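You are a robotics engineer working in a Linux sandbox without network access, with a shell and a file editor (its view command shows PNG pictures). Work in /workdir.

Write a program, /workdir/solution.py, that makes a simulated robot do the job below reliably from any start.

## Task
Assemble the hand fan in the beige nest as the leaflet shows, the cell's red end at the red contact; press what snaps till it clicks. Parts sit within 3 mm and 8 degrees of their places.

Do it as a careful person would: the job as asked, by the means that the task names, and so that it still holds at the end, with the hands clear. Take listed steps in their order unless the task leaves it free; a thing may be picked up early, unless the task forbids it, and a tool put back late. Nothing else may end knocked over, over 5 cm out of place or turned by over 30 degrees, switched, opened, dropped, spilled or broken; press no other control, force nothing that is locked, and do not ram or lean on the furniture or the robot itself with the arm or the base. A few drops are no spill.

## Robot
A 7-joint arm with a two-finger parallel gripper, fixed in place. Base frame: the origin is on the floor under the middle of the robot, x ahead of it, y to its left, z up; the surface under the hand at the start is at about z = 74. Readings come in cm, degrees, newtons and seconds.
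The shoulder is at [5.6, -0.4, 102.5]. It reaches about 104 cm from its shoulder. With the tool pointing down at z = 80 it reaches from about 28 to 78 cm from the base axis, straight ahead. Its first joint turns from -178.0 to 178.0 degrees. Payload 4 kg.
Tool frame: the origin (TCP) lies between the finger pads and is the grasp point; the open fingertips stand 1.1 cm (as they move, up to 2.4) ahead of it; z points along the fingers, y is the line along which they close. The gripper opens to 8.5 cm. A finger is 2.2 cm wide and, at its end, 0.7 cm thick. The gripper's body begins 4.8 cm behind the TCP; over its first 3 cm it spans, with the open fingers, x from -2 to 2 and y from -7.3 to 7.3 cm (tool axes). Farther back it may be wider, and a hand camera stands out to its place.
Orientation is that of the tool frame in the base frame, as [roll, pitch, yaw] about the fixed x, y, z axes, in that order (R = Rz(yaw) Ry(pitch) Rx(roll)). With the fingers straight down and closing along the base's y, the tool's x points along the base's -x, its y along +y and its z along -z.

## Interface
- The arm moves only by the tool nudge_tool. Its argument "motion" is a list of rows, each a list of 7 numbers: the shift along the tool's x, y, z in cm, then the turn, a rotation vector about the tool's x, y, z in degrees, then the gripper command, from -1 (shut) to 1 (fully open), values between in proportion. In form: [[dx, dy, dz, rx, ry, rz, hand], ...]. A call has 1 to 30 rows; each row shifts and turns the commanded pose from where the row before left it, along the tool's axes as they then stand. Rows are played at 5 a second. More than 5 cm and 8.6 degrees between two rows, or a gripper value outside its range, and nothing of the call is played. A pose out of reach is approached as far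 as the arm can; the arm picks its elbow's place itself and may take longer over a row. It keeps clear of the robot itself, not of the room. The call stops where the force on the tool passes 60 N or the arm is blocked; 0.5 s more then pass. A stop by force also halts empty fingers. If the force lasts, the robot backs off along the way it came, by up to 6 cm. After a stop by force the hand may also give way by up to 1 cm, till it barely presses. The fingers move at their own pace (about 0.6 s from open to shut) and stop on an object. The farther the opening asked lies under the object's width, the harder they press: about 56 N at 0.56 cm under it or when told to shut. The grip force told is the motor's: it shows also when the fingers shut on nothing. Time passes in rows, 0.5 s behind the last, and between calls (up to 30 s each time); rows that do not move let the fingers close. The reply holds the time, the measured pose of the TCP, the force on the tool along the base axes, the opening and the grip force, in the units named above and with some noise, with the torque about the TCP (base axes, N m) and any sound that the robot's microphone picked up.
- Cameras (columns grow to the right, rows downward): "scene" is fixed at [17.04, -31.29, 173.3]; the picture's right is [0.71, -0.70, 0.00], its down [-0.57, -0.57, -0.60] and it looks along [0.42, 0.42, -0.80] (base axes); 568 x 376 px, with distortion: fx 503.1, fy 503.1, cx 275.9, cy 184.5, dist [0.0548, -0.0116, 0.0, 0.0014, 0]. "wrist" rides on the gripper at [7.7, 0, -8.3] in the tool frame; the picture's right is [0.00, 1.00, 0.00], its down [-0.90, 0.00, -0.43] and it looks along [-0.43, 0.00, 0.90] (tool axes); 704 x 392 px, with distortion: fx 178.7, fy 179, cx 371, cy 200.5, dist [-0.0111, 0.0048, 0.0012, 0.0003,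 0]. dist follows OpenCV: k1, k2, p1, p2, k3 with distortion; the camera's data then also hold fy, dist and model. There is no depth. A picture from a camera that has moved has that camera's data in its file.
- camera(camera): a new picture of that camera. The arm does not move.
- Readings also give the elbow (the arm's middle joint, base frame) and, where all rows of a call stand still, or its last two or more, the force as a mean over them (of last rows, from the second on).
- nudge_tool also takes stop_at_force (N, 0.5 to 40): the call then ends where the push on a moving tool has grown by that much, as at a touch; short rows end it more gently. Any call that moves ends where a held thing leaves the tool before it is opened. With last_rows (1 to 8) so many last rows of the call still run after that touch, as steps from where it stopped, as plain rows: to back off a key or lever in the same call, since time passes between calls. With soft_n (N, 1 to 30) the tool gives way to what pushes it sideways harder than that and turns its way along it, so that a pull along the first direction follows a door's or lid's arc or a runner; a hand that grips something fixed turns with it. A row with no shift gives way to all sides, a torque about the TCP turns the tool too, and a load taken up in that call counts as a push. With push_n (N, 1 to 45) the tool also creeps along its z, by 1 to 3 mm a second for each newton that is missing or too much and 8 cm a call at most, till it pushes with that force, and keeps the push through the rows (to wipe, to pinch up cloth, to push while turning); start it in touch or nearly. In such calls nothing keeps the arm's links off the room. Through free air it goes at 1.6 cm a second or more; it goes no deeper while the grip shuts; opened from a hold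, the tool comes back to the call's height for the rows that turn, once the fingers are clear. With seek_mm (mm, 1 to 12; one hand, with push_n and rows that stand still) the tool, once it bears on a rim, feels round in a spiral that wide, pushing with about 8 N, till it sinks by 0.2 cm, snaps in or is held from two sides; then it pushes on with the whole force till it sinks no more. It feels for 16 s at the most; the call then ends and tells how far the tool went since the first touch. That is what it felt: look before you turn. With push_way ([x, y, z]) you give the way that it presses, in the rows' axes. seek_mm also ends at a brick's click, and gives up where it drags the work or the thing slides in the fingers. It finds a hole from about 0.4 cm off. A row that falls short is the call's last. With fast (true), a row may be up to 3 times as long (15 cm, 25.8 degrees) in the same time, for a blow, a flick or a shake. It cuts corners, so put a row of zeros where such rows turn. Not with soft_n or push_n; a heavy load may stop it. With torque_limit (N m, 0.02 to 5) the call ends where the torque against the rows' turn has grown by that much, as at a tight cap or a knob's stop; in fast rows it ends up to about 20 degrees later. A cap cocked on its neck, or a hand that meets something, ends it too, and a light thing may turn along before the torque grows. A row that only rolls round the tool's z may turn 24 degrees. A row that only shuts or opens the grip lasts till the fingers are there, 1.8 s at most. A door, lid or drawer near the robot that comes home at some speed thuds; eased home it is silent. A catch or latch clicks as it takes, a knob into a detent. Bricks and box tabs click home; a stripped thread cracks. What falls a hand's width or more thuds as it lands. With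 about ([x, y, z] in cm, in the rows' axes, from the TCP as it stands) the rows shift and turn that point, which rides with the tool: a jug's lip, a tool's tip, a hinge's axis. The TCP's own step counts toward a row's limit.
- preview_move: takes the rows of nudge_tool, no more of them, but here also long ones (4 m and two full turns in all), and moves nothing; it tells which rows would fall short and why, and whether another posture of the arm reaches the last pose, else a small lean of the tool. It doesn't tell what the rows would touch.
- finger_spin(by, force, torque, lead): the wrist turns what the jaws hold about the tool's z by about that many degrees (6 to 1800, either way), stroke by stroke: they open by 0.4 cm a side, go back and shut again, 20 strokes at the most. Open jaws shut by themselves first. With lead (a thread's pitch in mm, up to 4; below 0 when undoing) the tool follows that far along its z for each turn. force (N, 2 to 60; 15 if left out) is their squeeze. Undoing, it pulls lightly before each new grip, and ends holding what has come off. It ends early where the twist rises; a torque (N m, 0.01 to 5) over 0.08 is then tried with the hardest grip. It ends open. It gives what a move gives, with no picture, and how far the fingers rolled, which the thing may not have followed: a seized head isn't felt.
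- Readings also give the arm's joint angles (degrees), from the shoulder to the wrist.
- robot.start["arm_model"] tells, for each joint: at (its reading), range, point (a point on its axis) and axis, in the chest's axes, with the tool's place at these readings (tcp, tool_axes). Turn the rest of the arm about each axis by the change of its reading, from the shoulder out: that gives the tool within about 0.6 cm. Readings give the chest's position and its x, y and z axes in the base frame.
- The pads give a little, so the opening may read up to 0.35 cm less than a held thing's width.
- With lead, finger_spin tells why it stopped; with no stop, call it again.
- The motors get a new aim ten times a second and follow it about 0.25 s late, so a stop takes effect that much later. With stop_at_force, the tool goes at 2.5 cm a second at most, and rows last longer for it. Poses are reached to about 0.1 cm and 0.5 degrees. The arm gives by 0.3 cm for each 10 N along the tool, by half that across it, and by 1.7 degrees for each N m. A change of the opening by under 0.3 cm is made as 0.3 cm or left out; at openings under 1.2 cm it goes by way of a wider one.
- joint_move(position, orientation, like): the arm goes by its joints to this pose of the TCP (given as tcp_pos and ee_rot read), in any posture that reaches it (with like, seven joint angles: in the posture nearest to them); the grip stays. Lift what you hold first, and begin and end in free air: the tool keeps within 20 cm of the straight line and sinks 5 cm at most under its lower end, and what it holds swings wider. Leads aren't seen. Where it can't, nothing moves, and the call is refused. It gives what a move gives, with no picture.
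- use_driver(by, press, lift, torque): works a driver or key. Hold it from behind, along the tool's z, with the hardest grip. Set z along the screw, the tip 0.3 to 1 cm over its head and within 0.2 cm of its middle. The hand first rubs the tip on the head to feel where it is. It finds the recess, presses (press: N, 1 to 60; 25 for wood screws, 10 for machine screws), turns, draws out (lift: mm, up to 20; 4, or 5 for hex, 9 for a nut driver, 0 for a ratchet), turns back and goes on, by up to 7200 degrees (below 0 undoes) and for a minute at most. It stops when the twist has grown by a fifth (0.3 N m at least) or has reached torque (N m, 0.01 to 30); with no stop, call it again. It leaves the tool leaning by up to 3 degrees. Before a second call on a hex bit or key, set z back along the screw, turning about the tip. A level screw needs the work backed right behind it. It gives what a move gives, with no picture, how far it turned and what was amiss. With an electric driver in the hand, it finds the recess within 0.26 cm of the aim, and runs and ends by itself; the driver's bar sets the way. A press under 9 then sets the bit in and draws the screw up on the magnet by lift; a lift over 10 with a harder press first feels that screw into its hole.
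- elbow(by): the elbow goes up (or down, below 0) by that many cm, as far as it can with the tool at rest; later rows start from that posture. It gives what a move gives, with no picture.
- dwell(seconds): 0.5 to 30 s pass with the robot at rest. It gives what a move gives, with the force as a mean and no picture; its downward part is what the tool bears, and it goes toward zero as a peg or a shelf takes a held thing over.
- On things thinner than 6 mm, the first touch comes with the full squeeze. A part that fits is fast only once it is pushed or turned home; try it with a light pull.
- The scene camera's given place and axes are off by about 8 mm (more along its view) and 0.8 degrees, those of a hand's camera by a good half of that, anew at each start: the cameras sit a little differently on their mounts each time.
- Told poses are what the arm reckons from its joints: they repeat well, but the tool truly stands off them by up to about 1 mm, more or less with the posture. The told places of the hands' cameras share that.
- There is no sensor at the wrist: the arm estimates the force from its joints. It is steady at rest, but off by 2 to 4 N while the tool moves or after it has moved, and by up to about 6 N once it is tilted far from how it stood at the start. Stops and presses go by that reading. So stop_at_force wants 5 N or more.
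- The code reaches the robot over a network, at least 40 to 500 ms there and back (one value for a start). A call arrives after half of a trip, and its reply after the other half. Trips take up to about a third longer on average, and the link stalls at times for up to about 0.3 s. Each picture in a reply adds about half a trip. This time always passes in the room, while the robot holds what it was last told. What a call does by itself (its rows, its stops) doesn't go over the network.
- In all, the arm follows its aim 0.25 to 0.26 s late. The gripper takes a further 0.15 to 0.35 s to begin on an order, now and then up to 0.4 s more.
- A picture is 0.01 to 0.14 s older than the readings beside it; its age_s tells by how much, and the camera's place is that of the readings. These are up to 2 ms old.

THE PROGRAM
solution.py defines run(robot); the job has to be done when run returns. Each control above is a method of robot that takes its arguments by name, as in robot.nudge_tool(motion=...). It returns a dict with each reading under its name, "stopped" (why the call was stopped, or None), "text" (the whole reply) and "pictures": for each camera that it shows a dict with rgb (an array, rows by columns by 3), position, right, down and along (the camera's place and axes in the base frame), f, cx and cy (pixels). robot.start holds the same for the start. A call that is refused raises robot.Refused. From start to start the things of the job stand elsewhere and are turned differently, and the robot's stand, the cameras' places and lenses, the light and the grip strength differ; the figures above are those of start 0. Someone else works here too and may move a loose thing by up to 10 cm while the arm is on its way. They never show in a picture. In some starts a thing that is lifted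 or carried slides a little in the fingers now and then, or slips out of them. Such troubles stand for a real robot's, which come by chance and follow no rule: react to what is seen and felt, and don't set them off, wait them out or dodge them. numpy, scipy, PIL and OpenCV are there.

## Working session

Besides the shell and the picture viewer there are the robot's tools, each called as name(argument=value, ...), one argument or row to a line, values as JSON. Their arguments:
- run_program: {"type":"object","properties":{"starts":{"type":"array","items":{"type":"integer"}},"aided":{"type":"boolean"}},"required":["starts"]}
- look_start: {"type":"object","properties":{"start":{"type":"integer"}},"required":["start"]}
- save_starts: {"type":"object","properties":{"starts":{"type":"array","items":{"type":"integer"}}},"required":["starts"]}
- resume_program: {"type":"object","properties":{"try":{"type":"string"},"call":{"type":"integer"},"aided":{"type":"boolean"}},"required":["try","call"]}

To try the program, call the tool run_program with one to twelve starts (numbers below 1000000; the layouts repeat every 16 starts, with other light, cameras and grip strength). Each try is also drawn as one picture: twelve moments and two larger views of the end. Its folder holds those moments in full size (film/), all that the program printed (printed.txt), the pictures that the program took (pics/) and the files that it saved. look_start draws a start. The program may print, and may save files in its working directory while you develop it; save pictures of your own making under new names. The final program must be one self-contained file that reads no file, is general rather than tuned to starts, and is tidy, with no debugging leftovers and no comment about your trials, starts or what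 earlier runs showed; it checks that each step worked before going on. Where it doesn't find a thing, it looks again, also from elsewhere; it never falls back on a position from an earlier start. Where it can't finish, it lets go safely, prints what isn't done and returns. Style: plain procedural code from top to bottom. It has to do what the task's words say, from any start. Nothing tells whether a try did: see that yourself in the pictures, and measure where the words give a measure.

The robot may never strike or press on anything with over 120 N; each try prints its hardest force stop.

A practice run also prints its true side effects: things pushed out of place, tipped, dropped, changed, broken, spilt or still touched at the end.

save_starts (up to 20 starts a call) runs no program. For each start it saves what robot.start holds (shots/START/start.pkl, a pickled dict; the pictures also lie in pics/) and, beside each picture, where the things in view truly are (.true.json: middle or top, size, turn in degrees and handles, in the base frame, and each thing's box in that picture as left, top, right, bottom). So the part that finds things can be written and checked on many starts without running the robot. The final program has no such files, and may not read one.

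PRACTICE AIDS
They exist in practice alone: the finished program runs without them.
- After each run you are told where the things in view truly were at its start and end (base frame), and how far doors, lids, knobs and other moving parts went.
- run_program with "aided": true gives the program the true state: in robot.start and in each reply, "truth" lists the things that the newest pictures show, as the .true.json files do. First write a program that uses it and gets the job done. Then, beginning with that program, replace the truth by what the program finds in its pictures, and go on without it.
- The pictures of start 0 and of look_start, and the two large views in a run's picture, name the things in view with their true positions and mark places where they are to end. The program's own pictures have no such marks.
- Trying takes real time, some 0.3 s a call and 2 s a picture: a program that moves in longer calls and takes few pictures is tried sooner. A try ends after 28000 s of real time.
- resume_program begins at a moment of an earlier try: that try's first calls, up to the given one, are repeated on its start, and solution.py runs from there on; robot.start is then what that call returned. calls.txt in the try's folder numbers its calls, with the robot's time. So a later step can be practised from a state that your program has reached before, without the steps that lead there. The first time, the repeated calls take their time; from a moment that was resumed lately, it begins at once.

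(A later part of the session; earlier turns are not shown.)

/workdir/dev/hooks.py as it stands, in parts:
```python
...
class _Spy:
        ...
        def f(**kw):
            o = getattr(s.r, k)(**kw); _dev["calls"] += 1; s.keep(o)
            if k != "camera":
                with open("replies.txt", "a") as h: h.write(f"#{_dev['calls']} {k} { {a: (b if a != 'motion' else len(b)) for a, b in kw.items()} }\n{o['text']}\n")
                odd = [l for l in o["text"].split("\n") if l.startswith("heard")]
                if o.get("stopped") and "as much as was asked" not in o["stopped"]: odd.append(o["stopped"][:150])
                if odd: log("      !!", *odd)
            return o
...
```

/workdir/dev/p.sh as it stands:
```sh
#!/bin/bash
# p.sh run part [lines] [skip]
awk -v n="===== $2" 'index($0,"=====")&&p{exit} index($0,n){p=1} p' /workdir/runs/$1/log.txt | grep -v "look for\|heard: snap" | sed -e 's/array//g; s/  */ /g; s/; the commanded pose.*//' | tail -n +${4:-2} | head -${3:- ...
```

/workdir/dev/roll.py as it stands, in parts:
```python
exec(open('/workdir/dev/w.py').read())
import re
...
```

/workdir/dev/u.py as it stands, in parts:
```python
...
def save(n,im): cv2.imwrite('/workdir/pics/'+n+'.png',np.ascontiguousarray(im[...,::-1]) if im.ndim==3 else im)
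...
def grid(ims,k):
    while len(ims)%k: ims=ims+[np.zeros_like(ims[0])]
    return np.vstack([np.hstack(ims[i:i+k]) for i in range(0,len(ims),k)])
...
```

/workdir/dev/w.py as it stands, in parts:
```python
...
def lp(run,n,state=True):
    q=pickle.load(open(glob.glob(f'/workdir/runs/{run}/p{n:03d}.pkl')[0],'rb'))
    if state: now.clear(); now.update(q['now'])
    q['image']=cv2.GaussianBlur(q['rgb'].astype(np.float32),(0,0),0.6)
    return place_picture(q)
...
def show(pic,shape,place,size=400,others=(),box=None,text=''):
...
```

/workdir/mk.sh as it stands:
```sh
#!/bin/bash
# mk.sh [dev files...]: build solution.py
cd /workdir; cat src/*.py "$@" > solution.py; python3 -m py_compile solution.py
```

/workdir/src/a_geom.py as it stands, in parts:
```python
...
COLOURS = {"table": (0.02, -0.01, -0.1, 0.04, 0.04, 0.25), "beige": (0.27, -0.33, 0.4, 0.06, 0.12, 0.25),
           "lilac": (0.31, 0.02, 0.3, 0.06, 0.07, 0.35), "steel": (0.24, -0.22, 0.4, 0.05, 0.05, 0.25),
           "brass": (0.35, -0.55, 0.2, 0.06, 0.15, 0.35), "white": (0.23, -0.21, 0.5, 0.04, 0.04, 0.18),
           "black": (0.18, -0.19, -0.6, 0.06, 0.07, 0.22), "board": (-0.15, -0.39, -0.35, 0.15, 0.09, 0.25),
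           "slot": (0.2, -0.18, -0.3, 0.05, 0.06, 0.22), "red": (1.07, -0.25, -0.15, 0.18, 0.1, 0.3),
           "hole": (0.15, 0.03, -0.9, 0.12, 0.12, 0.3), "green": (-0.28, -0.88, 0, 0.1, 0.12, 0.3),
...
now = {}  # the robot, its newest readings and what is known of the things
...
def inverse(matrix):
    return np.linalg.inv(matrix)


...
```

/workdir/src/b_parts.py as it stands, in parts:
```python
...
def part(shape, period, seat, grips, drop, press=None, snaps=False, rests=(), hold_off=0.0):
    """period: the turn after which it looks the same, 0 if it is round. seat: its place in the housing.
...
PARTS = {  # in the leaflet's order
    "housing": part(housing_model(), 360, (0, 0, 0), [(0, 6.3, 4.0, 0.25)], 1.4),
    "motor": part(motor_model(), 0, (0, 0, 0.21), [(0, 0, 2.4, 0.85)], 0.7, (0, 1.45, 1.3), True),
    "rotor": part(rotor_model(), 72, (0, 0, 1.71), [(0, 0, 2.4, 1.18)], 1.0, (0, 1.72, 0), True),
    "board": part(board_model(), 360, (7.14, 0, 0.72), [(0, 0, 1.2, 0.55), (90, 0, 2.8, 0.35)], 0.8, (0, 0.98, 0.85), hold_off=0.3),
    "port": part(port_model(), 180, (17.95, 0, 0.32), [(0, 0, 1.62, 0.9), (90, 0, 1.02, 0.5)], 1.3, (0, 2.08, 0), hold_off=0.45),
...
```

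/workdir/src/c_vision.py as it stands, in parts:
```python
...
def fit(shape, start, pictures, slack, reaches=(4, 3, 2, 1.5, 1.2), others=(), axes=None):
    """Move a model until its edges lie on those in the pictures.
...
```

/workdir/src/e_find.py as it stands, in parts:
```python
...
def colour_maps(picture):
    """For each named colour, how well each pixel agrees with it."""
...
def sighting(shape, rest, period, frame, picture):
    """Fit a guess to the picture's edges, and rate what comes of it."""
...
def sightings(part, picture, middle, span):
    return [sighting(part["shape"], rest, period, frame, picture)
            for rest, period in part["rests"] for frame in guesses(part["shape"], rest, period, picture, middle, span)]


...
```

```bash
cd /workdir && cat src/ee_fallen.py
```

```text
# ---------------------------------------------------------------- finding a part that has fallen

def size_of(shape):
    return norm(np.ptp(shape["edges"][:, :3], axis=0))


def surroundings():
    """The nest and what has been fitted, as one model."""
    return joined([(NEST["shape"], now["nest"])] + [(PARTS[name]["shape"], now["housing"] @ place) for name, place in now["fitted"].items()])


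def without_the_known(picture):
    """Blank out the leaflet, the wall, the floor, the other loose parts and the bare plate of the nest."""
    shape, eye = picture["clear"].shape, picture["pose"][:3, 3]
    v, u = np.indices(shape).reshape(2, -1)
    rays = np.c_[(u - picture["cx"]) / picture["f"], (v - picture["cy"]) / picture["fy"], np.ones(len(u))] @ picture["pose"][:3, :3].T
    points = eye + rays * (TABLE + 0.1 - eye[2]) / np.minimum(rays[:, 2:], -0.05)
    picture["clear"].flat[hidden(now["screens"], eye, points) | (distance(now["table"], points) > 3)] = 0
    maps, logs = colour_maps(picture), np.log(picture["image"] + 12)
    plate = hidden(joined([(NEST_PLATE, now["nest"])])["solids"], eye, points).reshape(shape)
    bare = plate & (picture["clear"] > 0) & (maps[list(COLOURS).index("beige")] > 128)
    if bare.sum() > 200:
        tints = logs[..., ::2] - logs[..., 1:2]
        maps[:, plate & (norm(tints - np.median(tints[bare], axis=0)) < 0.045)] = 0
    others = np.zeros(shape, np.uint8)
    for name, thing in now["things"].items():
        pixels = project(picture, apply(thing["place"], PARTS[name]["shape"]["edges"][:, :3]))
        if pixels.min() > -999 and name != "housing":
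            cv2.fillConvexPoly(others, cv2.convexHull(np.round(pixels).astype(np.int32)), 1)
    maps[:, cv2.dilate(others, np.ones((5, 5), np.uint8)) > 0] //= 3
    return picture


def attitudes(part):
    """The ways that a fallen part may be turned: a small one can lie on any side, a large one only leans."""
    size = size_of(part["shape"])
    step = np.clip(110 / size, 8, 30) if size > 5 else 30
    tilts = [np.zeros(3)] + [count * step * axis for count in range(-5, 7) for axis in np.eye(3)[:2] if count and (size < 5 or abs(count) < 4)]
    return [flat(0, 0, 0, yaw) @ pose(turn=tilt) for tilt in tilts for yaw in np.arange(0, part["period"] or 90, 0.7 * step)]


def guesses_in_space(part, pictures, point, span):
    """Poses near a point at which the pictures agree on the part's colours; the likeliest first."""
    shape, size = part["shape"], size_of(part["shape"])
    step = 0.2 if size < 5 else 0.35
    low, reach = np.r_[point[:2] - span - size, TABLE], np.r_[2 * (span + size), 2 * (span + size), 7.5]
    counts = (reach / step).astype(int)
    grid = low + step * np.moveaxis(np.indices(counts), 0, 3)
    own = np.unique(shape["spots"][:, 6].astype(int))
    values, seen = zip(*(agreement(picture, grid, own[:, None, None, None]) for picture in pictures))
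    volume = np.zeros((len(COLOURS), *counts), np.float32)
    volume[own] = (np.sum(np.array(values) * np.array(seen)[:, None], axis=0) / np.maximum(np.sum(seen, axis=0), min(2, len(pictures)))) ** 2
    volume[0] = 1 - volume.max(axis=0)
    taken = [thing["bulk"] for thing in now["things"].values()] + now["screens"] + surroundings()["solids"]
    anchors = {}
    for colour in own:
        cells = np.argwhere(volume[colour] > 0.3)
        cells = cells[norm(low[:2] + step * cells[:, :2] - point[:2]) < span + size / 2]
        for planes in taken:
            cells = cells[distance(planes, low + step * cells) > 0.1]
        anchors[colour] = cells[np.argsort(-volume[colour][tuple(cells.T)])[:6000]]
    found = []
    for attitude in attitudes(part):
        places, normals, colours = spots_of(shape, attitude)
        heights = apply(attitude, shape["edges"][:, :3])[:, 2]
        places[colours == 0, 2] = heights.mean()
        covered = hidden(shape["solids"], 99 * attitude[2, :3], apply(inverse(attitude), places + 0.05 * normals))
        shown = (normals[:, 2] > 0.45) & ~(covered & (colours > 0))
        places, colours = places[shown], colours[shown]
        if colours[0] and len(anchors[colours[0]]):
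            cells = np.clip(anchors[colours[0]][:, None] + np.round((places - places[0]) / step).astype(int), 0, counts - 1)
            scores = likeness(volume[colours, cells[..., 0], cells[..., 1], cells[..., 2]], True, colours)
            foot = step * cells[:, 0, 2] - places[0, 2] + heights.min()
            scores *= np.where(np.minimum(np.abs(foot), np.abs(foot - PLATE)) < 0.1 + step, 1, 0.7 * (foot > 0))
            for _ in range(2):
                best = cells[scores.argmax(), 0]
                found.append((scores.max(), pose(low + step * best - places[0]) @ attitude))
                scores[norm(cells[:, 0] - best) * step < 1.5] = 0
    return [place for _, place in sorted(found, key=lambda guess: -guess[0])]


def rating(shape, place, pictures, solids):
    """How well a pose agrees with the edges and colours in all pictures, and how many edges speak for it.

    A pose on the nest counts for less, since much there looks like a small part."""
    hits, values, colours = [], [], []
    placed = joined([(shape, place)])
    spots = placed["spots"]
    for picture in pictures:
        eye = picture["pose"][:3, 3]
        offsets, strengths = find_edges(picture, *visible_edges(shape, place, picture, [(solids, UPRIGHT)])[1:], 1.2)
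        hits.extend((np.abs(offsets) < 0.8) & (strengths > 6))
        shown = spots[(np.sum(spots[:, 3:6] * unit(eye - spots[:, :3]), axis=1) > 0.3) & (spots[:, 5] > 0.3)]
        shown = shown[~hidden(placed["solids"], eye, shown[:, :3] + 0.05 * shown[:, 3:6])]
        value, seen = agreement(picture, shown[:, :3], shown[:, 6].astype(int))
        values.extend(value[seen])
        colours.extend(shown[seen, 6])
    if len(hits) < 20 or not values:
        return 0, 0
    own = np.array([np.mean(np.array(values)[np.array(colours) == colour]) for colour in set(colours)])
    tint = np.prod(0.1 + 0.9 * own) ** (0.5 / len(own)) * min(1, 0.4 + 1.5 * own.min())
    points = apply(place, shape["edges"][:, :3])
    centre, plate = points.mean(axis=0), bulk(NEST_PLATE, now["nest"])
    sunk = max(TABLE - points[:, 2].min(), -distance(plate, points).min())
    buried = min(distance(planes, centre) for planes in solids) < -0.3 or distance(now["screens"][-1], centre) < 1
    gap = min([points[:, 2].min() - TABLE] + [distance(planes, points[::3]).min() for planes in solids])
    quality = np.mean(hits) * tint * np.clip(1.6 - 3 * sunk, 0, 1) * np.clip(1.5 - gap, 0.6, 1) * (not buried)
    doubt = 0.85 if distance(plate[:-1], centre) < 0 else 1
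    return quality * doubt, quality * doubt ** 2.5 * sum(hits) ** 0.3


def varied(places, centre, quota):
    """The poses in their order, but only so many for any one spot."""
    kept, middles = [], np.zeros((0, 3))
    for place in places:
        if np.sum(norm(middles - apply(place, centre)) < 2.5) < quota:
            kept.append(place)
            middles = np.vstack([middles, apply(place, centre)])
    return kept


def search(name, pictures, point, span):
    """The likeliest poses of a part that may lie anyhow near a point."""
    shape, solids = PARTS[name]["shape"], surroundings()["solids"]
    centre = shape["edges"][:, :3].mean(axis=0)
    places = guesses_in_space(PARTS[name], pictures, point, span)
    for quota, count, reaches, others in ((70, 180, (5, 3), []), (10, 24, (4, 3, 2, 1.5, 1.2), [(solids, UPRIGHT)])):
        places = [fit(shape, place, pictures, (0.5, 0.5, 0.5, 15, 15, 15), reaches, others, pose(apply(place, centre)))[0]
                  for place in varied(places, centre, quota)[:count]]
        places.sort(key=lambda place: -rating(shape, place, pictures, solids)[1])
    return varied(places, centre, 1)


def polished(shape, place, pictures, solids):
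    """The best of the fits that start from tilts round a found pose."""
    for tilt in (10, 5):
        middle = pose(apply(place, shape["edges"][:, :3].mean(axis=0)))
        starts = [middle @ pose(turn=tilt * direction(angle)) @ inverse(middle) @ place for angle in range(0, 360, 45)]
        places = [fit(shape, start, pictures, (0.5, 0.5, 0.5, 5, 5, 5), (6, 4, 3, 2, 1.2), [(solids, UPRIGHT)], middle)[0] for start in starts]
        place = max([place] + places, key=lambda one: rating(shape, one, pictures, solids)[1])
    return place


def levelled(name, place):
    """The nearest pose in which a part lies plainly on the table."""
    rest = PARTS[name]["rests"][-1][0]
    level = flat(0, 0, TABLE, heading(place[:3, 0 if standing(rest) else 2])) @ rest
    return pose((middle_of(name, place) - middle_of(name, level)) * (1, 1, 0)) @ level


def credibility(name, place):
    """How far a finding is to be believed: more in the open, where nothing else can be taken for the part;
    less on the nest if the part has not been carried yet, or in the room that something else takes up."""
    if clear_of_all(name, place, 1):
        return 1.25
    middle = middle_of(name, place)
    astray = not now["carried"] and distance(bulk(NEST_PLATE, now["nest"])[:-1], middle) < 0
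    inside = min(distance(planes, middle) for planes in surroundings()["solids"]) < 0.17
    return 0.4 if astray or (inside and size_of(PARTS[name]["shape"]) < 7 and not seated(name, place)) else 1


def settled(name, place, pictures):
    """How sure a found pose is, the pose, and the way the part rests if it lies plainly on the table."""
    shape, rest, solids = PARTS[name]["shape"], PARTS[name]["rests"][-1][0], surroundings()["solids"]
    place = polished(shape, place, pictures, solids)
    level = fit(shape, levelled(name, place), pictures, (0.3, 0.3, 0, 0, 0, 5), (3, 2, 1.5, 1.2), [(solids, UPRIGHT)])[0]
    (quality, score), (level_quality, level_score) = (rating(shape, one, pictures, solids) for one in (place, level))
    if name == "cell":
        place = max((place @ pose(0.9 * UP, (roll, 0, 0)) @ pose(-0.9 * UP) for roll in range(-90, 91, 2)), key=lambda one: one[2, 2])
    tilt = abs(np.diff(np.degrees(np.arccos(np.clip((level[2, 2], place[2, 2]), -1, 1))))[0])
    apart = norm(middle_of(name, place) - middle_of(name, level))
    if (tilt < 20 and level_score > (0.72 if clear_of_all(name, level, 0.3) else 0.9) * score) or (tilt < 4 and apart < 0.2):
        return credibility(name, level) * max(quality, level_quality), level, rest
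    return credibility(name, place) * quality, place, None
```

```bash
cd /workdir && cat src/i_fit.py && cat dev/hooks.py && cat dev/final.py
```

```text
# ---------------------------------------------------------------- fitting

AIMS = [(0, 0), (0, -0.08), (0, 0.08), (0, 0), (0.09, 0), (-0.09, 0)]  # where to aim, in turn, if a part does not go in


def assembly():
    return joined([(PARTS[name]["shape"], place) for name, place in now["fitted"].items()])


def seat_pose(name):
    """The tool's pose in which the held part is in its seat, with the camera towards the ring where there is a choice."""
    part, held = PARTS[name], now["held"]["pose"]
    seat = now["housing"] @ part["seat"]
    off = heading((seat @ inverse(held))[:3, 0]) - heading(seat[:3, 0]) - 180
    turn = min(range(0, 360, part["period"] if part["period"] >= 180 else 1), key=lambda turn: abs(wrap(off + turn)))
    return seat @ flat(0, 0, 0, turn) @ inverse(held)


def measure(name):
    """Tells whether a picture shows the held part still in its place in the fingers; it refines that place."""
    picture = snap()
    expected = picture["tool"] @ now["held"]["pose"]
    place, share = fit(PARTS[name]["shape"], expected, [picture], slack_for(name, UPRIGHT, 0.15, 2), others=[(assembly()["solids"], now["housing"])])
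    log("  held", share, (inverse(picture["tool"]) @ place)[:2, 3] - now["held"]["pose"][:2, 3], turn_of(place @ inverse(expected))[2], "err", (inverse(now["housing"] @ PARTS[name]["seat"]) @ place)[:3, 3].round(2), truth(name, 1))
    shift = place[:3, 3] - expected[:3, 3]
    if share < 0.3 or norm(shift) > 0.22:
        return False
    now["held"]["pose"] = inverse(picture["tool"]) @ pose(shift / 2) @ expected
    return True


def push(force):
    """Bear down with a force. The arm gives outwards under load, so the push leans a little towards its base."""
    way = unit(-UP - 0.25 * direction(bearing(now["tool"][:3, 3]))) @ now["tool"][:3, :3]
    return play([], rest=6, push_n=force, push_way=list(map(float, way)))


def insert(name):
    """Lower the held part into its seat and let go; if it does not go in, lay it down to be looked at afresh."""
    part = PARTS[name]
    x, y, _ = apply(inverse(now["housing"] @ part["seat"]), (now["tool"] @ now["held"]["pose"])[:3, 3])
    if now["fitted"] and abs(x) > 1.5 * abs(y):
        travel(pose(np.sign(y) * 9 * now["housing"][:3, 1]) @ raised(seat_pose(name), part["drop"] + 0.6))
    for _ in range(3 if now["held"] else 0):
        if not travel(raised(seat_pose(name), part["drop"] + 0.6)) or not now["held"] or not measure(name):
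            break
        seat = pose(now["housing"][:3, :2] @ AIMS[now["attempts"] % len(AIMS)]) @ seat_pose(name)
        now["attempts"] += 1
        move(raised(seat, part["drop"] + 0.2))
        if now["held"]:
            play(route([raised(seat, part["hold off"] or -0.4)], 0.25), stop_at_force=6)
            state("touch")
        limit = seat[2, 3] + part["hold off"] + 0.12 * part["snaps"] + 0.15
        if now["held"] and now["tool"][2, 3] > limit:
            push(10)
            state("!! nudged")
        if not now["held"]:
            break
        if now["tool"][2, 3] < limit:
            turn = heading((inverse(now["housing"]) @ now["tool"] @ now["held"]["pose"])[:3, 0])
            let_go(0.45)
            remember(name, now["housing"] @ part["seat"] @ flat(0, 0, 0, turn), None)
            return
        move(raised(seat, part["drop"] + 0.6))
    if now["held"]:
        lay(name, UPRIGHT)
        forget(name)


def seated(name, place):
    """Whether a part at this pose is in its seat, or just short of it. A round one looks much alike either way up."""
    period, off = PARTS[name]["period"], inverse(now["housing"] @ PARTS[name]["seat"]) @ place
    shift = middle_of(name, off) - middle_of(name, UPRIGHT)
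    straight = period < 180 or abs(wrap(heading(off[:3, 0]), period)) < 8
    return straight and (off[2, 2] if period else abs(off[2, 2])) > 0.98 and norm(shift[:2]) < 0.3 and abs(shift[2]) < 0.45


def press(name):
    """Press a part home with the fingertips, till it clicks if it snaps; tells whether it is home.

    The height at which a part clicks is the gauge for the next ones."""
    part = PARTS[name]
    x, height, opening = part["press"]
    point = apply(now["housing"] @ part["seat"], (x, 0, height + tip_length(opening) + now["gauge"]))
    home = hand(point, heading(-now["housing"][:3, 0]))
    if not travel(raised(home, 3)):
        return False
    set_opening(opening)
    move(raised(home, 1.2))
    for force in (6, 8):
        if now["tool"][2, 3] > point[2] + 0.45:
            play(route([raised(home, -0.4)], 0.25), stop_at_force=force)
    first = now["tool"][2, 3] - point[2]
    if first < 0.45:
        for force in (10, 18, 26, 34, 40, 45):
            push(force)
            if now["clicked"] or not part["snaps"]:
                break
        else:
            play(route([raised(now["tool"], -0.3)], 0.1), rest=4)
    proud = now["tool"][2, 3] - point[2]
    log("pressed", first, proud, force, now["reply"]["contact_force"], now["clicked"], now["gauge"])
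    retreat(3.5)
    if now["clicked"] and abs(proud) < 0.4:
        now["gauge"] += 0.7 * proud
        return True
    return -0.25 < proud < (0.05 if part["snaps"] else 0.22)


def centred(housing, picture, parts):
    """The housing's pose, set sideways by the change of tint along its outline; both sides count alike."""
    start = now["nest"] @ HOUSING_IN_NEST
    start = start @ pose(((inverse(start) @ housing)[0, 3], 0, 0))
    head, top = 3.82 if "grille" in parts else 2.63, 2.64 if "cover" in parts else 1.02
    outlines = [loop(circle(5), head, 0.3), line((6, -2, top), (18.3, -2, top)) + line((18.3, 2, top), (6, 2, top))]
    tints = {**picture, "image": 900 * picture["image"] / (picture["image"].sum(axis=2, keepdims=True) + 30)}
    samples = [visible_edges(model(outline), start, picture) for outline in outlines]
    edges = [find_edges(tints, pixels, normals, 3.5) for _, pixels, normals in samples]

    def misses(values):
        rows = [values / (0.3, 1.5, 2, 2)]
        for swell, (points, pixels, normals), (offsets, strengths) in zip(values[2:], samples, edges):
            moved = project(picture, apply(start @ flat(0, values[0], 0, values[1]), points))
            rows.append(np.clip(strengths / 15, 0, 1) ** 2 * (np.sum((moved - pixels) * normals, axis=1) + swell - offsets))
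        return np.concatenate(rows)

    y, yaw = least_squares(misses, np.zeros(4), loss="soft_l1", f_scale=0.3).x[:2]
    return start @ flat(0, y, 0, yaw)


def inspect(name, expected):
    """Look at a part in its seat; gives its place in the housing, if it is there and the housing still lies in the nest."""
    shape, now["opening"] = PARTS[name]["shape"], 5
    travel(camera_over(middle_of(name, expected), yaw_and_lean(now["tool"])[0], 0, 17, 0.1))
    picture = snap()
    place, share = fit(shape, expected, [picture], slack_for(name, UPRIGHT, 0.2, 3), others=[(assembly()["solids"], now["housing"])])
    housing = place
    if now["fitted"]:
        housing = fit(assembly(), now["housing"], [picture], (0.1, 0.1, 0, 0, 0, 0.5), (3, 2, 1.5, 1.2), [(shape["solids"], place)])[0]
    if norm((inverse(now["nest"] @ HOUSING_IN_NEST) @ housing)[:3, 3]) < 0.4:
        housing = centred(housing, picture, [*now["fitted"], name])
    off = inverse(now["nest"] @ HOUSING_IN_NEST) @ housing
    log("SEATED", name, share, 0, ((inverse(housing) @ place)[:3, 3] - PARTS[name]["seat"][:3, 3])[:2], wrap(heading((inverse(housing) @ place)[:3, 0]), 180), "housing", off[:2, 3], heading(off[:3, 0]), truth(name, 1))
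    if share < 0.35 or norm(off[:3, 3]) > 0.3:
        return None
    now["housing"] = housing
    if not now["fitted"]:
        place = housing
    return inverse(housing) @ place if seated(name, place) else None


def install(name):
    """Fetch a part, fit it, press it home and check it; tells whether that is done."""
    part, presses = PARTS[name], 0
    now.update(missed=[], attempts=0, carried=False)
    for _ in range(24):
        if name not in now["things"] and not look_for(name):
            return False
        place = now["things"][name]["place"]
        if presses < 2 and seated(name, place):
            presses += 1
            forget(name)
            seat = part["seat"] @ flat(0, 0, 0, heading((inverse(now["housing"]) @ place)[:3, 0]))
            if part["press"] and not press(name):
                continue
            place = inspect(name, now["housing"] @ seat)
            if place is None and presses == 2 and now["clicked"]:
                place = seat
            if place is not None:
                now["loose"].remove(name)
                now["fitted"][name] = place
                now["built"] += [bulk(body, now["housing"] @ place) for body in (HOUSING_BODIES if name == "housing" else [part["shape"]])]
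                return True
        elif fetch(name):
            presses = 0
            insert(name)
    return False


def run(robot):
    wake(robot)
    try:
        if survey():
            for name in PARTS:
                if not install(name):
                    break
    except robot.Refused as refusal:
        print("The robot refused a move:", refusal)
    if now["held"]:
        lay(now["held"]["name"], now["held"]["rest"])
    retreat(10)
    print("Not fitted: " + ", ".join(now["loose"]) if now["loose"] else "The fan is assembled.")


# ---- dev hooks
import pickle as _pk, time as _time, glob as _glob
np.set_printoptions(precision=3, suppress=True, linewidth=170, legacy="1.25")
_dev = {"n": 0, "truth": {}, "calls": 0}
TN = {"housing": "fan housing", "board": "circuit board", "cell": "battery cell", "port": "charging port", "motor": "fan motor", "rotor": "small rotor", "grille": "front grille", "cap": "centre cap", "cover": "long cover", "knob": "speed knob", "key": "power key", "red contact": "red contact", "black contact": "black contact"}
_snap = snap
class _Spy:
    def __init__(s, r): s.r = r; s.start = r.start; s.Refused = r.Refused; s.keep(r.start)
    def keep(s, o):
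        for t in o.get("truth") or []: _dev["truth"][t["name"]] = {**t, "call": _dev["calls"]}
        if "wrist" in (o.get("pictures") or {}): _dev["rgb"] = o["pictures"]["wrist"]["rgb"]
    def __getattr__(s, k):
        def f(**kw):
            o = getattr(s.r, k)(**kw); _dev["calls"] += 1; s.keep(o)
            if k != "camera":
                with open("replies.txt", "a") as h: h.write(f"#{_dev['calls']} {k} { {a: (b if a != 'motion' else len(b)) for a, b in kw.items()} }\n{o['text']}\n")
                odd = [l for l in o["text"].split("\n") if l.startswith("heard")]
                if o.get("stopped") and "as much as was asked" not in o["stopped"]: odd.append(o["stopped"][:150])
                if odd: log("      !!", *odd)
            return o
        return f
def _state(): return {k: v for k, v in now.items() if k not in ("robot", "reply")}
class _Enough(Exception): pass
def snap():
    if _dev["n"] > _dev.get("limit", 1e9): raise _Enough()
    p = _snap(); _dev["n"] += 1; p["n"] = _dev["n"]
    q = {k: v for k, v in p.items() if k not in ("image", "clear")}; q["rgb"] = _dev["rgb"]; q["truth"] = dict(_dev["truth"])
    q["now"] = _state(); q["call"] = _dev["calls"]
    _pk.dump(q, open(f"p{_dev['n']:03d}.pkl", "wb"))
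    return p
def log(*a):
    with open("log.txt", "a") as h: print(f"[c{_dev['calls']} p{_dev['n']}]", *[round(float(x), 2) if isinstance(x, (float, np.floating)) else x for x in a], file=h)
def truth(name, rel):
    t = _dev["truth"].get(TN[name])
    if not t: return ""
    c = apply(inverse(now["housing"] @ PARTS[name]["seat"]), t["centre"])[:2].round(2) if rel else t["centre"][:2]
    return f"TRUE {c} foot {t['foot_top_z'][0] - (rel and (now['housing'] @ PARTS[name]['seat'])[2, 3] + .03):.1f} yaw {t['yaw']} tilt {t['tilt']}" + (" (old)" if t["call"] != _dev["calls"] else "")
def state(tag):
    r = now["reply"]; h = now.get("held")
    p = (inverse(now["housing"] @ (PARTS[h["name"]]["seat"] if h else np.eye(4))) @ now["tool"] @ (h["pose"] if h else pose((0, 0, tip_length(now["width"])))))[:3, 3]
    log("   ", tag, p.round(2), "F", r["contact_force"], "w", r["gripper_width"], "stop" if r["stopped"] else "")
def checkpoint(name):
    log("=====", name); _pk.dump((_state(), _dev["calls"], _dev["n"]), open(f"ck_{name.split()[0]}.pkl", "wb"))
def restore(robot, run, name):
    st, _dev["calls"], _dev["n"] = _pk.load(open(_glob.glob(f"/workdir/runs/{run}*/ck_{name.split()[0]}.pkl")[0], "rb"))
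    now.clear(); now.update(st); now["robot"] = _Spy(robot); play([])
_wake = wake
def wake(robot):
    if RESUME: now["robot"] = _Spy(robot)
    else: _wake(_Spy(robot))
RESUME = None
_install, _survey = install, survey
def install(name):
    if name not in now["loose"]: return True
    checkpoint(name); return _install(name)
def survey():
    if RESUME: restore(now["robot"].r, *RESUME); return True
    return _survey()

def describe(name, p):
    if p is None: return ""
    t = _dev["truth"].get(TN[name]); m = middle_of(name, p)
    return f"at {apply(inverse(now['housing']), m).round(1)} tilt {np.degrees(np.arccos(np.clip(p[2, 2], -1, 1))):.0f}" + (f" TRUE d {norm(m - t['centre']):.1f} tilt {t['tilt']}" + (" (old)" if t["call"] != _dev["calls"] else "") if t else "")

_install2 = install
def install(name):
    _dev["limit"] = _dev["n"] + LIMIT
    try:
        if _install2(name): return True
    except _Enough: pass
    _dev["limit"] = 1e9
    log("FAILED", name); print("FAILED", name)
    if not SKIP or name == "housing": return False
    if now["held"]: lay(name, now["held"]["rest"])
    now["things"].pop(name, None); now["loose"].remove(name); return True
SKIP = False
LIMIT = 220
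"""build the clean solution.py"""
import glob,re,py_compile
text=''.join(open(f).read() for f in sorted(glob.glob('/workdir/src/*.py')))
text=''.join(l for l in text.splitlines(True) if not re.match(r'\s*(log|state)\(',l))
text=re.sub(r'\n+(# -{20,} [^\n]*)\n',r'\n\n\n\1\n',text).rstrip()+'\n'
assert not re.search(r'\b(truth|describe|state)\(|[^.]\blog\(',text)
open('/workdir/solution.py','w').write(text); py_compile.compile('/workdir/solution.py',doraise=True); print(len(text.splitlines()),'lines')
```

```bash
cd /workdir && ./mk.sh dev/hooks.py && python3 -m pyflakes solution.py 2>/dev/null | head; dev/p.sh 040_start237 knob 70
```

```text
[c322 p77] seen knob (True, 0.65, ([ 45.442, -10.491, 74.7 ]), ([ 0.019, -0.023, 0. ])) TRUE [45.4, -10.3] foot 74.0 yaw 90.0 tilt 90
[c326 p79] bore 0.83 {1: -0.06563175, -1: 0.3524651} [0.019 0.04 0. ] 91.31
[c328 p79] take None None -88.69 [ 1.374 -59.984] miss 0.12
[c330 p80] gripped 1.4 22.1 0.85 [-0.012 0.032] [ 0.147 -0.046 3.551] [-0.4 0. 0. ]
[c330 p80] lay at [45.704 -8.524 74. ] -12.0 [-29.486 5.841]
[c333 p81] laid [ 0.07 -0.02 0.01]
[c337 p82] seen knob (False, 0.42, ([45.704, -8.524, 74.96 ]), ([0., 0., 0.])) TRUE [45.6, -8.4] foot 74.0 yaw -12.0 tilt 0
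[c349 p88] look near knob 0.89 True at [ 11.2 -13.3 -0.2] tilt 179 TRUE d 0.2 tilt 0
[c349 p88] rescue {'cost': 30.2, 'width': 1.4, 'opening': 2.6, 'left': 0.0, 'room': 1.68}
[c351 p88] take None 1.68 -113.92 [11.862 26.894] miss 0.09
[c353 p89] gripped 1.4 25.9 0.84 [-0.115 -0.013] [-0.953 -0.072 1.754] [-0. 0. 0.]
[c353 p89] lay at [ 44.774 -10.371 74.678] -76.0 [ 14.376 -58.27 ]
[c357 p90] laid [ 0.02 0.02 -0.09]
[c362 p91] seen knob (True, 0.55, ([ 44.955, -11.421, 74.7 ]), ([-0.057, -0.12 , 0. ])) TRUE [44.8, -11.3] foot 73.9 yaw 14.0 tilt 90
[c366 p93] bore 0.7 {1: -0.116579056, -1: 0.57066095} [ 0.006 -0.004 0. ] 105.75
[c368 p93] take None None -74.25 [ 16.29 -57.746] miss 0.04
[c370 p94] gripped 1.4 23.4 0.83 [-0.034 0.012] [0.127 0.03 3.435] [-0. 0. 0.]
[c370 p94] lay at [45.704 -8.524 74. ] -72.0 [-9.42 28.55]
[c373 p95] laid [-0.08 0.02 0.06]
[c378 p96] seen knob (False, 0.42, ([45.704, -8.524, 74.96 ]), ([0., 0., 0.])) TRUE [45.5, -8.3] foot 74.0 yaw 26.0 tilt 0
[c391 p102] look near knob 0.95 True at [ 11.1 -13.4 -0.2] tilt 179 TRUE d 0.2 tilt 0
[c391 p102] rescue {'cost': 30.13, 'width': 1.4, 'opening': 2.6, 'left': 0.0, 'room': 0.72}
[c393 p102] take None 0.72 45.07 [-20.513 -20.58 ] miss 0.12
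[c395 p103] gripped 0.88 0.0 0.0 [0. 0.] [-0.795 -0.034 1.637] [ 0. 0. -0.]
[c409 p109] look near knob 0.98 True at [ 2.8 -11.4 -0.2] tilt 179 TRUE d 0.1 tilt 0
[c409 p109] rescue {'cost': 28.49, 'width': 1.4, 'opening': 2.6, 'left': 0.0, 'room': 1.11}
[c411 p109] take None 1.11 99.06 [ 6.09 -38.171] miss 0.04
[c413 p110] gripped 1.4 22.1 0.89 [0.001 0.018] [-0.954 -0.031 1.753] [-0. 0. 0.]
[c413 p110] lay at [46.564 1.902 74.678] 94.0 [-3.166 49.835]
[c417 p111] laid [ 0.03 -0.01 -0.05]
[c421 p112] seen knob (True, 0.92, ([46.871, 2.918, 74.7 ]), ([0.371, 0.058, 0. ])) TRUE [46.8, 3.0] foot 74.0 yaw 3.0 tilt 90
[c423 p112] take False 1.3 93.07 [0. 0.] miss 0.08
[c425 p113] gripped 1.4 25.8 0.5 [-0.043 0.016] [-0.954 0.05 1.87 ] [ 0.3 0. -0. ]
[c425 p113] lay at [46.56 1.902 74.7 ] 94.0 [-0.227 0.008]
[c428 p114] laid [-0.04 -0.12 0.01]
[c432 p115] seen knob (True, 0.84, ([46.37 , 2.921, 74.7 ]), ([-0.13 , 0.061, 0. ])) TRUE [46.3, 3.0] foot 74.0 yaw 4.0 tilt 90
[c436 p117] bore 0.54 {1: 0.5149175, -1: -0.034274936} [-0.075 0.065 0. ] 94.62
[c438 p117] take None None 94.62 [-4.837 59.805] miss 0.08
[c440 p118] gripped 1.4 22.6 0.79 [-0.037 -0.001] [0.068 0.054 3.454] [-0.3 0. -0. ]
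[c440 p118] lay at [46.6 -0. 74. ] 60.0 [-14.662 -26.348]
[c444 p119] laid [ 0.03 -0.09 0.03]
[c448 p120] seen knob (True, 0.41, ([46.585, -0.147, 74.96 ]), ([-0.015, -0.147, 0. ])) TRUE [46.5, 0.0] foot 74.0 yaw -30.0 tilt 0
[c450 p120] take True 2.82 -0.21 [-0. -0.] miss 0.09
[c452 p121] gripped 1.4 23.2 0.45 [-0.006 0.025] [ 0.133 -0.004 3.649] [ 0. 0. -0.]
[c454 p122] held 0.67 [-0.033 0.008] -0.0 err [ 0.02 -0.01 2.15] TRUE [-0.15 -0.19] foot 2.1 yaw 61.0 tilt 0
[c456 p122] touch [0.07 0.05 0.1 ] F [-1.0, -0.7, 1.6] w 1.4 stop
[c463 p122] pressed 0.17 0.05 10 [0.4, 0.8, 9.7] True -0.06
[c466 p123] SEATED knob 0.79 0 [ 0.039 -0.018] 61.11 housing [0.143 0.084] -0.13 TRUE [-0.15 -0.19] foot 0.0 yaw 61.0 tilt 0
```

```bash
cd /workdir && cat src/e_find.py && cat dev/w.py && grep -n "knob\|key" src/b_parts.py
```

```text
# ---------------------------------------------------------------- finding things

def colour_maps(picture):
    """For each named colour, how well each pixel agrees with it."""
    if "colours" not in picture:
        pixels = picture["image"][picture["clear"] > 0][::7]
        table = pixels[np.ptp(np.log((pixels + 12) / (now["table colour"] + 12)), axis=1) < 0.15]
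        if len(table) > 500:
            now["table colour"] = np.median(table, axis=0)
        logs = np.log((picture["image"] + 12) / (now["table colour"] + 12))
        burnt = (picture["image"] > 247) & (picture["image"].min(axis=2, keepdims=True) < 247)
        maps = []
        for colour in COLOURS.values():
            tint = np.array([colour[0], 0, colour[1]], np.float32)
            unclipped = np.where(burnt, tint + (logs - tint).max(axis=2, keepdims=True), logs)
            red, green, blue = np.moveaxis(unclipped, 2, 0)
            tints = (red - green, blue - green, (red + green + blue) / 3)
            distance = sum(((tints[k] - colour[k]) / colour[k + 3]) ** 2 for k in range(3))
            maps.append(np.round(255 / (1 + (distance / 7) ** 2)).astype(np.uint8))
        picture["colours"] = np.stack(maps)
    return picture["colours"]


def agreement(picture, points, colours):
    """How well the picture shows these colours at these points, and whether it shows the points at all."""
    rows, columns = picture["clear"].shape
    pixels = np.clip(np.round(project(picture, points)), 0, (columns - 1, rows - 1)).astype(int)
    u, v = pixels[..., 0], pixels[..., 1]
    return colour_maps(picture)[colours, v, u] / 255, picture["clear"][v, u] > 0


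def spots_of(shape, rest):
    """A lying part's spots, with bare table all round: places, normals and colours in the frame of the table."""
    spots = shape["spots"]
    places, normals, colours = apply(rest, spots[:, :3]), spots[:, 3:6] @ rest[:3, :3].T, spots[:, 6].astype(int)
    if 0 in colours:
        return places, normals, colours
    hull = cv2.convexHull(apply(rest, shape["edges"][:, :3])[:, :2].astype(np.float32))[:, 0]
    rim = np.vstack([data for _, data in loop(hull, 0, 0.1)])
    rim = rim[np.linspace(0, len(rim) - 1, 14, endpoint=False).astype(int)]
    halo = rim[:, :3] + (0.45 + 0.06 * norm(hull).max()) * np.cross(rim[:, 3:], UP)
    return np.vstack([places, halo]), np.vstack([normals, np.tile(UP, (len(halo), 1))]), np.r_[colours, [0] * len(halo)]


def likeness(values, seen, colours):
    """One figure from the spots' agreements: every colour has to be there."""
    values = np.where(seen, values, 0.4)
    own = [values[..., colours == colour].mean(axis=-1) for colour in set(colours) - {0}]
    return np.prod(own, axis=0) ** (1 / len(own)) * (0.15 + 0.85 * values[..., colours == 0].mean(axis=-1))


def guesses(shape, rest, period, picture, middle, span, level=TABLE):
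    """The likeliest frames on the table for a part that lies one way, by colours alone."""
    places, normals, colours = spots_of(shape, rest)
    places, colours = places[normals[:, 2] > 0.45], colours[normals[:, 2] > 0.45]
    size = norm(places[:, :2] - places[0, :2]).max()
    step = 0.2 if size < 4 else 0.45
    steps = np.arange(-span, span, step)
    anchors = np.dstack(np.meshgrid(middle[0] + steps, middle[1] + steps, level + places[0, 2])).reshape(-1, 3)
    values, seen = agreement(picture, anchors, colours[0])
    anchors = anchors[seen & (values > 0.35)]
    anchors = anchors[unit(picture["pose"][:3, 3] - anchors)[:, 2] > 0.55]
    anchors = anchors[~hidden(now["screens"], picture["pose"][:3, 3], anchors)]
    if not len(anchors):
        return []
    yaws = np.arange(0, period or 1, np.clip(50 / size, 3, 15))
    scores = np.array([likeness(*agreement(picture, anchors[:, None] + apply(flat(0, 0, 0, yaw), places - places[0]), colours), colours)
                       for yaw in yaws])
    best, found = scores.max(axis=0), []
    while len(found) < 3 and best.max() > 0.3:
        index = best.argmax()
        turn = scores[:, index].argmax()
        near = norm(anchors - anchors[index]) < max(1.2, 0.4 * size)
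        weights = near * np.maximum(scores[turn] - 0.8 * best[index], 0)
        found.append(flat(*(weights @ anchors / weights.sum()), yaws[turn]) @ pose(-places[0]))
        best[near] = 0
    return found


def sighting(shape, rest, period, frame, picture):
    """Fit a guess to the picture's edges, and rate what comes of it."""
    place, share = fit(shape, frame @ rest, [picture], (0.4, 0.4, 0, 0, 0, 10 if period else 0), (3, 2, 1.5, 1.2))
    frame = place @ inverse(rest)
    places, normals, colours = spots_of(shape, rest)
    eye = apply(inverse(frame), picture["pose"][:3, 3])
    shown = ~hidden(shape["solids"], apply(inverse(rest), eye), apply(inverse(rest), places + 0.05 * normals))
    shown &= (np.sum(normals * unit(eye - places), axis=1) > 0.45) & (normals[:, 2] > 0.3)
    if set(colours[shown]) <= {0} or 0 not in colours[shown]:
        return {"place": place, "rest": rest, "quality": 0}
    values, seen = agreement(picture, apply(frame, places[shown]), colours[shown])
    return {"place": place, "rest": rest, "quality": likeness(values, seen, colours[shown]) * share}


def sightings(part, picture, middle, span):
    return [sighting(part["shape"], rest, period, frame, picture)
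            for rest, period in part["rests"] for frame in guesses(part["shape"], rest, period, picture, middle, span)]


def bulk(shape, place, margin=0.0):
    """The upright convex body that holds a thing, as rows of planes."""
    points = apply(place, shape["edges"][:, :3])
    normals = np.array([direction(heading(place[:3, 0]) + angle) for angle in range(0, 360, 15)] + [UP])
    return np.c_[normals, (points @ normals.T).max(axis=0) + margin]


def distance(planes, points):
    """About how far points lie outside a convex body; below 0 inside it."""
    return (points @ planes[:, :3].T - planes[:, 3]).max(axis=-1)


def middle_of(name, place):
    edges = PARTS[name]["shape"]["edges"][:, :3]
    return apply(place, (edges.min(axis=0) + edges.max(axis=0)) / 2)


def well_seen(picture, points):
    eye = picture["pose"][:3, 3]
    return (in_view(picture, points) & ~hidden(now["screens"], eye, points) & (unit(eye - points)[:, 2] > 0.7)).mean() > 0.85


def update(picture, span=40):
    """Bring the map of the loose parts up to date with a picture."""
    candidates = []
    for name in now["loose"]:
        if now["held"] and name == now["held"]["name"]:
            continue
        old, part = now["things"].get(name), PARTS[name]
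        found = sightings(part, picture, picture["pose"][:2, 3], span)
        candidates += [(seen["quality"], name, {**seen, "fresh": True}) for seen in found if seen["quality"] > 0.25]
        if old:
            points = apply(old["place"], part["shape"]["edges"][::5, :3])
            if well_seen(picture, points):
                old["quality"] *= 0.7
            candidates.append((0.8 * old["quality"], name, {**old, "fresh": False, "exact": False}))
            if in_view(picture, points).mean() > 0.4:
                turns = part["period"] or not standing(old["rest"])
                again = sighting(part["shape"], old["rest"], turns, old["place"] @ inverse(old["rest"]), picture)
                if again["quality"] > 0.3:
                    again["quality"] = max(again["quality"], 0.81 * old["quality"])
                    candidates.append((again["quality"], name, {**again, "fresh": True}))
    now["things"] = things = {}
    for _, name, seen in sorted(candidates, key=lambda candidate: -candidate[0]):
        seen["bulk"], seen["middle"] = bulk(PARTS[name]["shape"], seen["place"]), middle_of(name, seen["place"])
        clash = any(distance(one["bulk"][:-1], other["middle"]) < -0.1
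                    for thing in things.values() for one, other in ((thing, seen), (seen, thing)))
        if name not in things and not clash:
            things[name] = seen


def find_screw(picture, point, span):
    """Where the picture shows the dark socket of a screw near a point, if it does."""
    steps = np.arange(-span - 0.8, span + 0.8, 1 / 30)
    places = point + np.dstack(np.meshgrid(steps, steps, 0.0))
    if unit(picture["pose"][:3, 3] - point)[2] < 0.6 or not in_view(picture, places[12:-12:10, 12:-12:10]).all():
        return None
    patch = sample(picture["image"][..., 0], project(picture, places), cv2.INTER_CUBIC)
    darkness = cv2.GaussianBlur(patch, (0, 0), 9) - cv2.GaussianBlur(patch, (0, 0), 3.6)
    inner = darkness[24:-24, 24:-24]
    row, column = np.add(np.unravel_index(inner.argmax(), inner.shape), 24)
    if darkness[row, column] < 8:
        return None
    peak = [np.clip((a - c) / (2 * (a + c - 2 * b) - 1e-6), -1, 1) / 30
            for a, b, c in (darkness[row, column - 1:column + 2], darkness[row - 1:row + 2, column])]
    return project(picture, places[row, column] + (*peak, 0))


def calibrate(pictures):
    """Work out how the camera truly sits on the hand, from the nest's screws. Tells whether they agree."""
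    readings = np.array([picture["reading"] for picture in pictures])
    told = np.array([picture["told"] for picture in pictures])
    matrix = np.vstack([np.c_[reading[:3, :3], np.eye(3)[:, :2]] for reading in readings])
    offsets = np.linalg.lstsq(matrix, (told - readings)[:, :3, 3].ravel(), rcond=None)[0]
    now["mount"] = pose(offsets[:3], Rotation.from_matrix((inverse(readings) @ told)[:, :3, :3]).mean().as_rotvec(degrees=True))
    now["bias"] = np.r_[offsets[3:], 0]
    views = [{**picture, "pose": picture["told"]} for picture in pictures]
    places = [fit(NEST_PLATE, now["nest"], [view], (2, 2, 1, 0, 0, 5), (18, 12, 8, 5, 3, 2))[0] for view in views]
    middle = np.median([(*place[:2, 3], heading((inverse(now["nest"]) @ place)[:3, 0])) for place in places], axis=0)
    now["nest"] = flat(*middle[:2], TABLE, heading(now["nest"][:3, 0]) + middle[2])
    values = np.r_[np.zeros(6), now["nest"][:2, 3], heading(now["nest"][:3, 0])]

    def misses(values):
        screws, correction = apply(flat(*values[6:8], TABLE, values[8]), SCREWS), pose(values[:3], values[3:6])
        return np.concatenate([project({**views[k], "pose": views[k]["told"] @ correction}, screws[n]) - pixel for k, n, pixel in found])

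    for span in (0.7, 0.5, 0.3):
        found = [(k, n, find_screw(view, screw, span)) for k, view in enumerate(views) for n, screw in enumerate(apply(places[k], SCREWS))]
        found = [entry for entry in found if entry[2] is not None]
        if len(found) < 20:
            return False
        values = least_squares(misses, values, loss="cauchy", f_scale=2 if span > 0.6 else 0.3).x
        views = [{**view, "pose": view["told"] @ pose(values[:3], values[3:6])} for view in views]
        places = [flat(*values[6:8], TABLE, values[8])] * len(views)
    now["correction"], now["nest"] = pose(values[:3], values[3:6]), flat(*values[6:8], TABLE, values[8])
    return np.median(np.abs(misses(values))) < 0.3


"""offline helpers on top of src"""
import sys,os,glob,pickle,time; sys.path.insert(0,'/workdir/dev')
from u import save,grid,NAMES
for _f in sorted(glob.glob('/workdir/src/*.py')): exec(compile(open(_f).read(),_f,'exec'))
np.set_printoptions(precision=3,suppress=True,linewidth=170)
def lp(run,n,state=True):
    q=pickle.load(open(glob.glob(f'/workdir/runs/{run}/p{n:03d}.pkl')[0],'rb'))
    if state: now.clear(); now.update(q['now'])
    q['image']=cv2.GaussianBlur(q['rgb'].astype(np.float32),(0,0),0.6)
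    return place_picture(q)
def masked(p):
    im=p['rgb'].copy(); c=cv2.findContours(p['clear'],cv2.RETR_LIST,1)[0]; cv2.drawContours(im,c,-1,(0,255,0),1); return im
def survey_set(s):
    x=pickle.load(open('/workdir/dev/cals.pkl','rb'))[s]; P=[lp(f'01?_start{s}',n) for n in range(1,13)]
    now['correction']=pose(x[:3],x[3:6]); return [place_picture(p) for p in P],flat(x[6],x[7],74,x[8]),P[-1]['truth']
def crop(p,c=(371,215),w=150,k=3):
    im=p['rgb'][max(0,c[1]-w*2//3):c[1]+w*2//3,c[0]-w:c[0]+w]; im=cv2.resize(im,None,fx=k,fy=k,interpolation=cv2.INTER_CUBIC); cv2.putText(im,f"p{p['n']} c{p['call']}",(5,20),0,.6,(255,255,0),2); return im
def sheet(run,ns,cols=4,**k): save('t',grid([crop(lp(run,n),**k) for n in ns],cols))
def show(pic,shape,place,size=400,others=(),box=None,text=''):
    pts,px,nm=visible_edges(shape,place,pic,others)
    if len(px)==0: return np.zeros((size,size,3),np.uint8)
    lo,hi=px.min(0),px.max(0); c=(lo+hi)/2; w=(hi-lo).max()*1.2+10
    if box is not None: c=project(pic,apply(place,box[0])); w=box[1]
    k=size/w; M=np.array([[k,0,size/2-k*c[0]],[0,k,size/2-k*c[1]]])
    im=cv2.warpAffine(np.ascontiguousarray(pic['rgb']),M,(size,size),flags=cv2.INTER_CUBIC); im=(255*(im/255)**.75).astype(np.uint8)
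    off,st=find_edges(pic,px,nm,1.2)
    for p,o,s in zip(px,off,st):
        q=M@[*p,1]; cv2.circle(im,(int(round(q[0]*16)),int(round(q[1]*16))),18,(0,255,0) if abs(o)<0.8 and s>6 else (255,0,0),-1,cv2.LINE_AA,4)
    cv2.putText(im,f"p{pic.get('n')} {text}",(4,16),0,.5,(255,255,0),1); return im
146:def knob_model(colour, radius, length, bevel):
185:    "key": part(knob_model("orange", 0.59, 1.55, 0.03), 0, (7.99, 0, 1.7), [(0, 0, 1.2, 1.1)], 1.1, (0, 1.58, 0), True, [(lying(0.59, 0.78), 180)]),
186:    "knob": part(knob_model("white", 0.7, 1.92, 0.05), 0, (6.29, 0, 1.7), [(0, 0, 1.4, 1.25)], 1.6, (0, 1.97, 0), True, [(lying(0.7, 0.96), 180)]),
```

```bash
cd /workdir && cat > dev/t.py <<'E'
exec(open('/workdir/dev/w.py').read())
ims=[]
for n in (82,96,120):
    p=lp('040_start237',n)
    th=now['things']['knob']; part=PARTS['knob']
    again=sighting(part['shape'],th['rest'],0,th['place']@inverse(th['rest']),p)
    pl,share=fit(part['shape'],th['place'],[p],(0.4,0.4,0,0,0,0),(3,2,1.5,1.2))
    fs=sightings(part,p,p['pose'][:2,3],20)
    print(n,again['quality'],share,[(round(f['quality'],2),f['place'][:3,3].round(1)) for f in fs], p['truth']['speed knob']['centre'])
    ims.append(show(p,part['shape'],pl,400,box=((0,0,1),70)))
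    cm=colour_maps(p)[list(COLOURS).index('white')]
    ims.append(show({**p,'rgb':np.dstack([cm]*3)},part['shape'],pl,400,box=((0,0,1),70)))
save('t',grid(ims,4))
print(COLOURS)
E
python3 dev/t.py; sed -n 140,160p src/b_parts.py
```

```text
82 0.22622751322751328 0.7222222222222222 [(np.float64(0.08), array([52.4, -9.2, 74. ])), (np.float64(0.08), array([52.4, -8.2, 74. ])), (np.float64(0.1), array([ 52.4, -10.3,  74. ])), (np.float64(0.24), array([53. , -9.7, 74.7])), (np.float64(0.05), array([52.7, -8.6, 74.7])), (np.float64(0.21), array([ 53. , -11.1,  74.7]))] [45.6, -8.4, 75.0]
96 0.25574556859780956 0.8055555555555556 [(np.float64(0.07), array([52.5, -9.6, 74. ])), (np.float64(0.07), array([52.5, -8.8, 74. ])), (np.float64(0.27), array([45.6, -8.4, 74. ])), (np.float64(0.16), array([44.8, -8.9, 74.7])), (np.float64(0.06), array([52.2, -9.7, 74.7])), (np.float64(0.11), array([46.7, -9. , 74.7]))] [45.5, -8.3, 75.0]
120 0.41218313992263567 1.0 [(np.float64(0.41), array([46.6, -0.1, 74. ])), (np.float64(0.13), array([47.2, -1.2, 74.7])), (np.float64(0.15), array([45.6, -0.1, 74.7])), (np.float64(0.08), array([ 53. , -17.8,  74.7]))] [46.5, 0.0, 75.0]
{'table': (0.02, -0.01, -0.1, 0.04, 0.04, 0.25), 'beige': (0.27, -0.33, 0.4, 0.06, 0.12, 0.25), 'lilac': (0.31, 0.02, 0.3, 0.06, 0.07, 0.35), 'steel': (0.24, -0.22, 0.4, 0.05, 0.05, 0.25), 'brass': (0.35, -0.55, 0.2, 0.06, 0.15, 0.35), 'white': (0.23, -0.21, 0.5, 0.04, 0.04, 0.18), 'black': (0.18, -0.19, -0.6, 0.06, 0.07, 0.22), 'board': (-0.15, -0.39, -0.35, 0.15, 0.09, 0.25), 'slot': (0.2, -0.18, -0.3, 0.05, 0.06, 0.22), 'red': (1.07, -0.25, -0.15, 0.18, 0.1, 0.3), 'hole': (0.15, 0.03, -0.9, 0.12, 0.12, 0.3), 'green': (-0.28, -0.88, 0, 0.1, 0.12, 0.3), 'orange': (0.64, -0.63, 0.1, 0.1, 0.15, 0.33), 'underside': (-0.7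, -0.75, -0.5, 0.2, 0.15, 0.3), 'paper': (0.23, -0.25, 0.3, 0.05, 0.06, 0.25), 'metal': (0.2, -0.2, 0.15, 0.06, 0.06, 0.4)}
    """The origin is the middle of its underside; the red end points along -x."""
    items = cylinder(0.9, -3.15, 3.15) + loop(circle(0.9), -1.92)
    items += paint_round("green", 0.9, 0, -1.4, 1.4, 2.7) + paint_round("red", 0.9, -2.3, -2.8)
    return joined([(model(items), lying(0.9, 0))])


def knob_model(colour, radius, length, bevel):
    items = solid(circle(radius - 0.07), 0, length) + loop(circle(radius - 0.01), 0) + loop(circle(radius - bevel), length)
    items += [("flank", (0, 0, radius, 0, length - 0.1))] + paint_round(colour, radius, length / 2, 0.3, length - 0.3)
    return model(items + paint(colour, length, (0, 0), *ring(radius - 0.3, 6)) + paint_foot(colour, *ring(radius - 0.15, 6)))


def lying(radius, middle):
    return pose((0, 0, radius), (0, 90, 0)) @ pose((0, 0, -middle))


UPRIGHT = np.eye(4)
HOUSING_IN_NEST = pose((-6.95, 0, PLATE))
HOUSING_BODIES = [model(loop(circle(5.05), 3.0)), model(loop(rectangle(14.6, 4, 11.7), 1.4))]
LEAFLET = {"shape": leaflet_model(), "rests": [(UPRIGHT, 360)]}
NEST_PLATE = model(plate_items())
```

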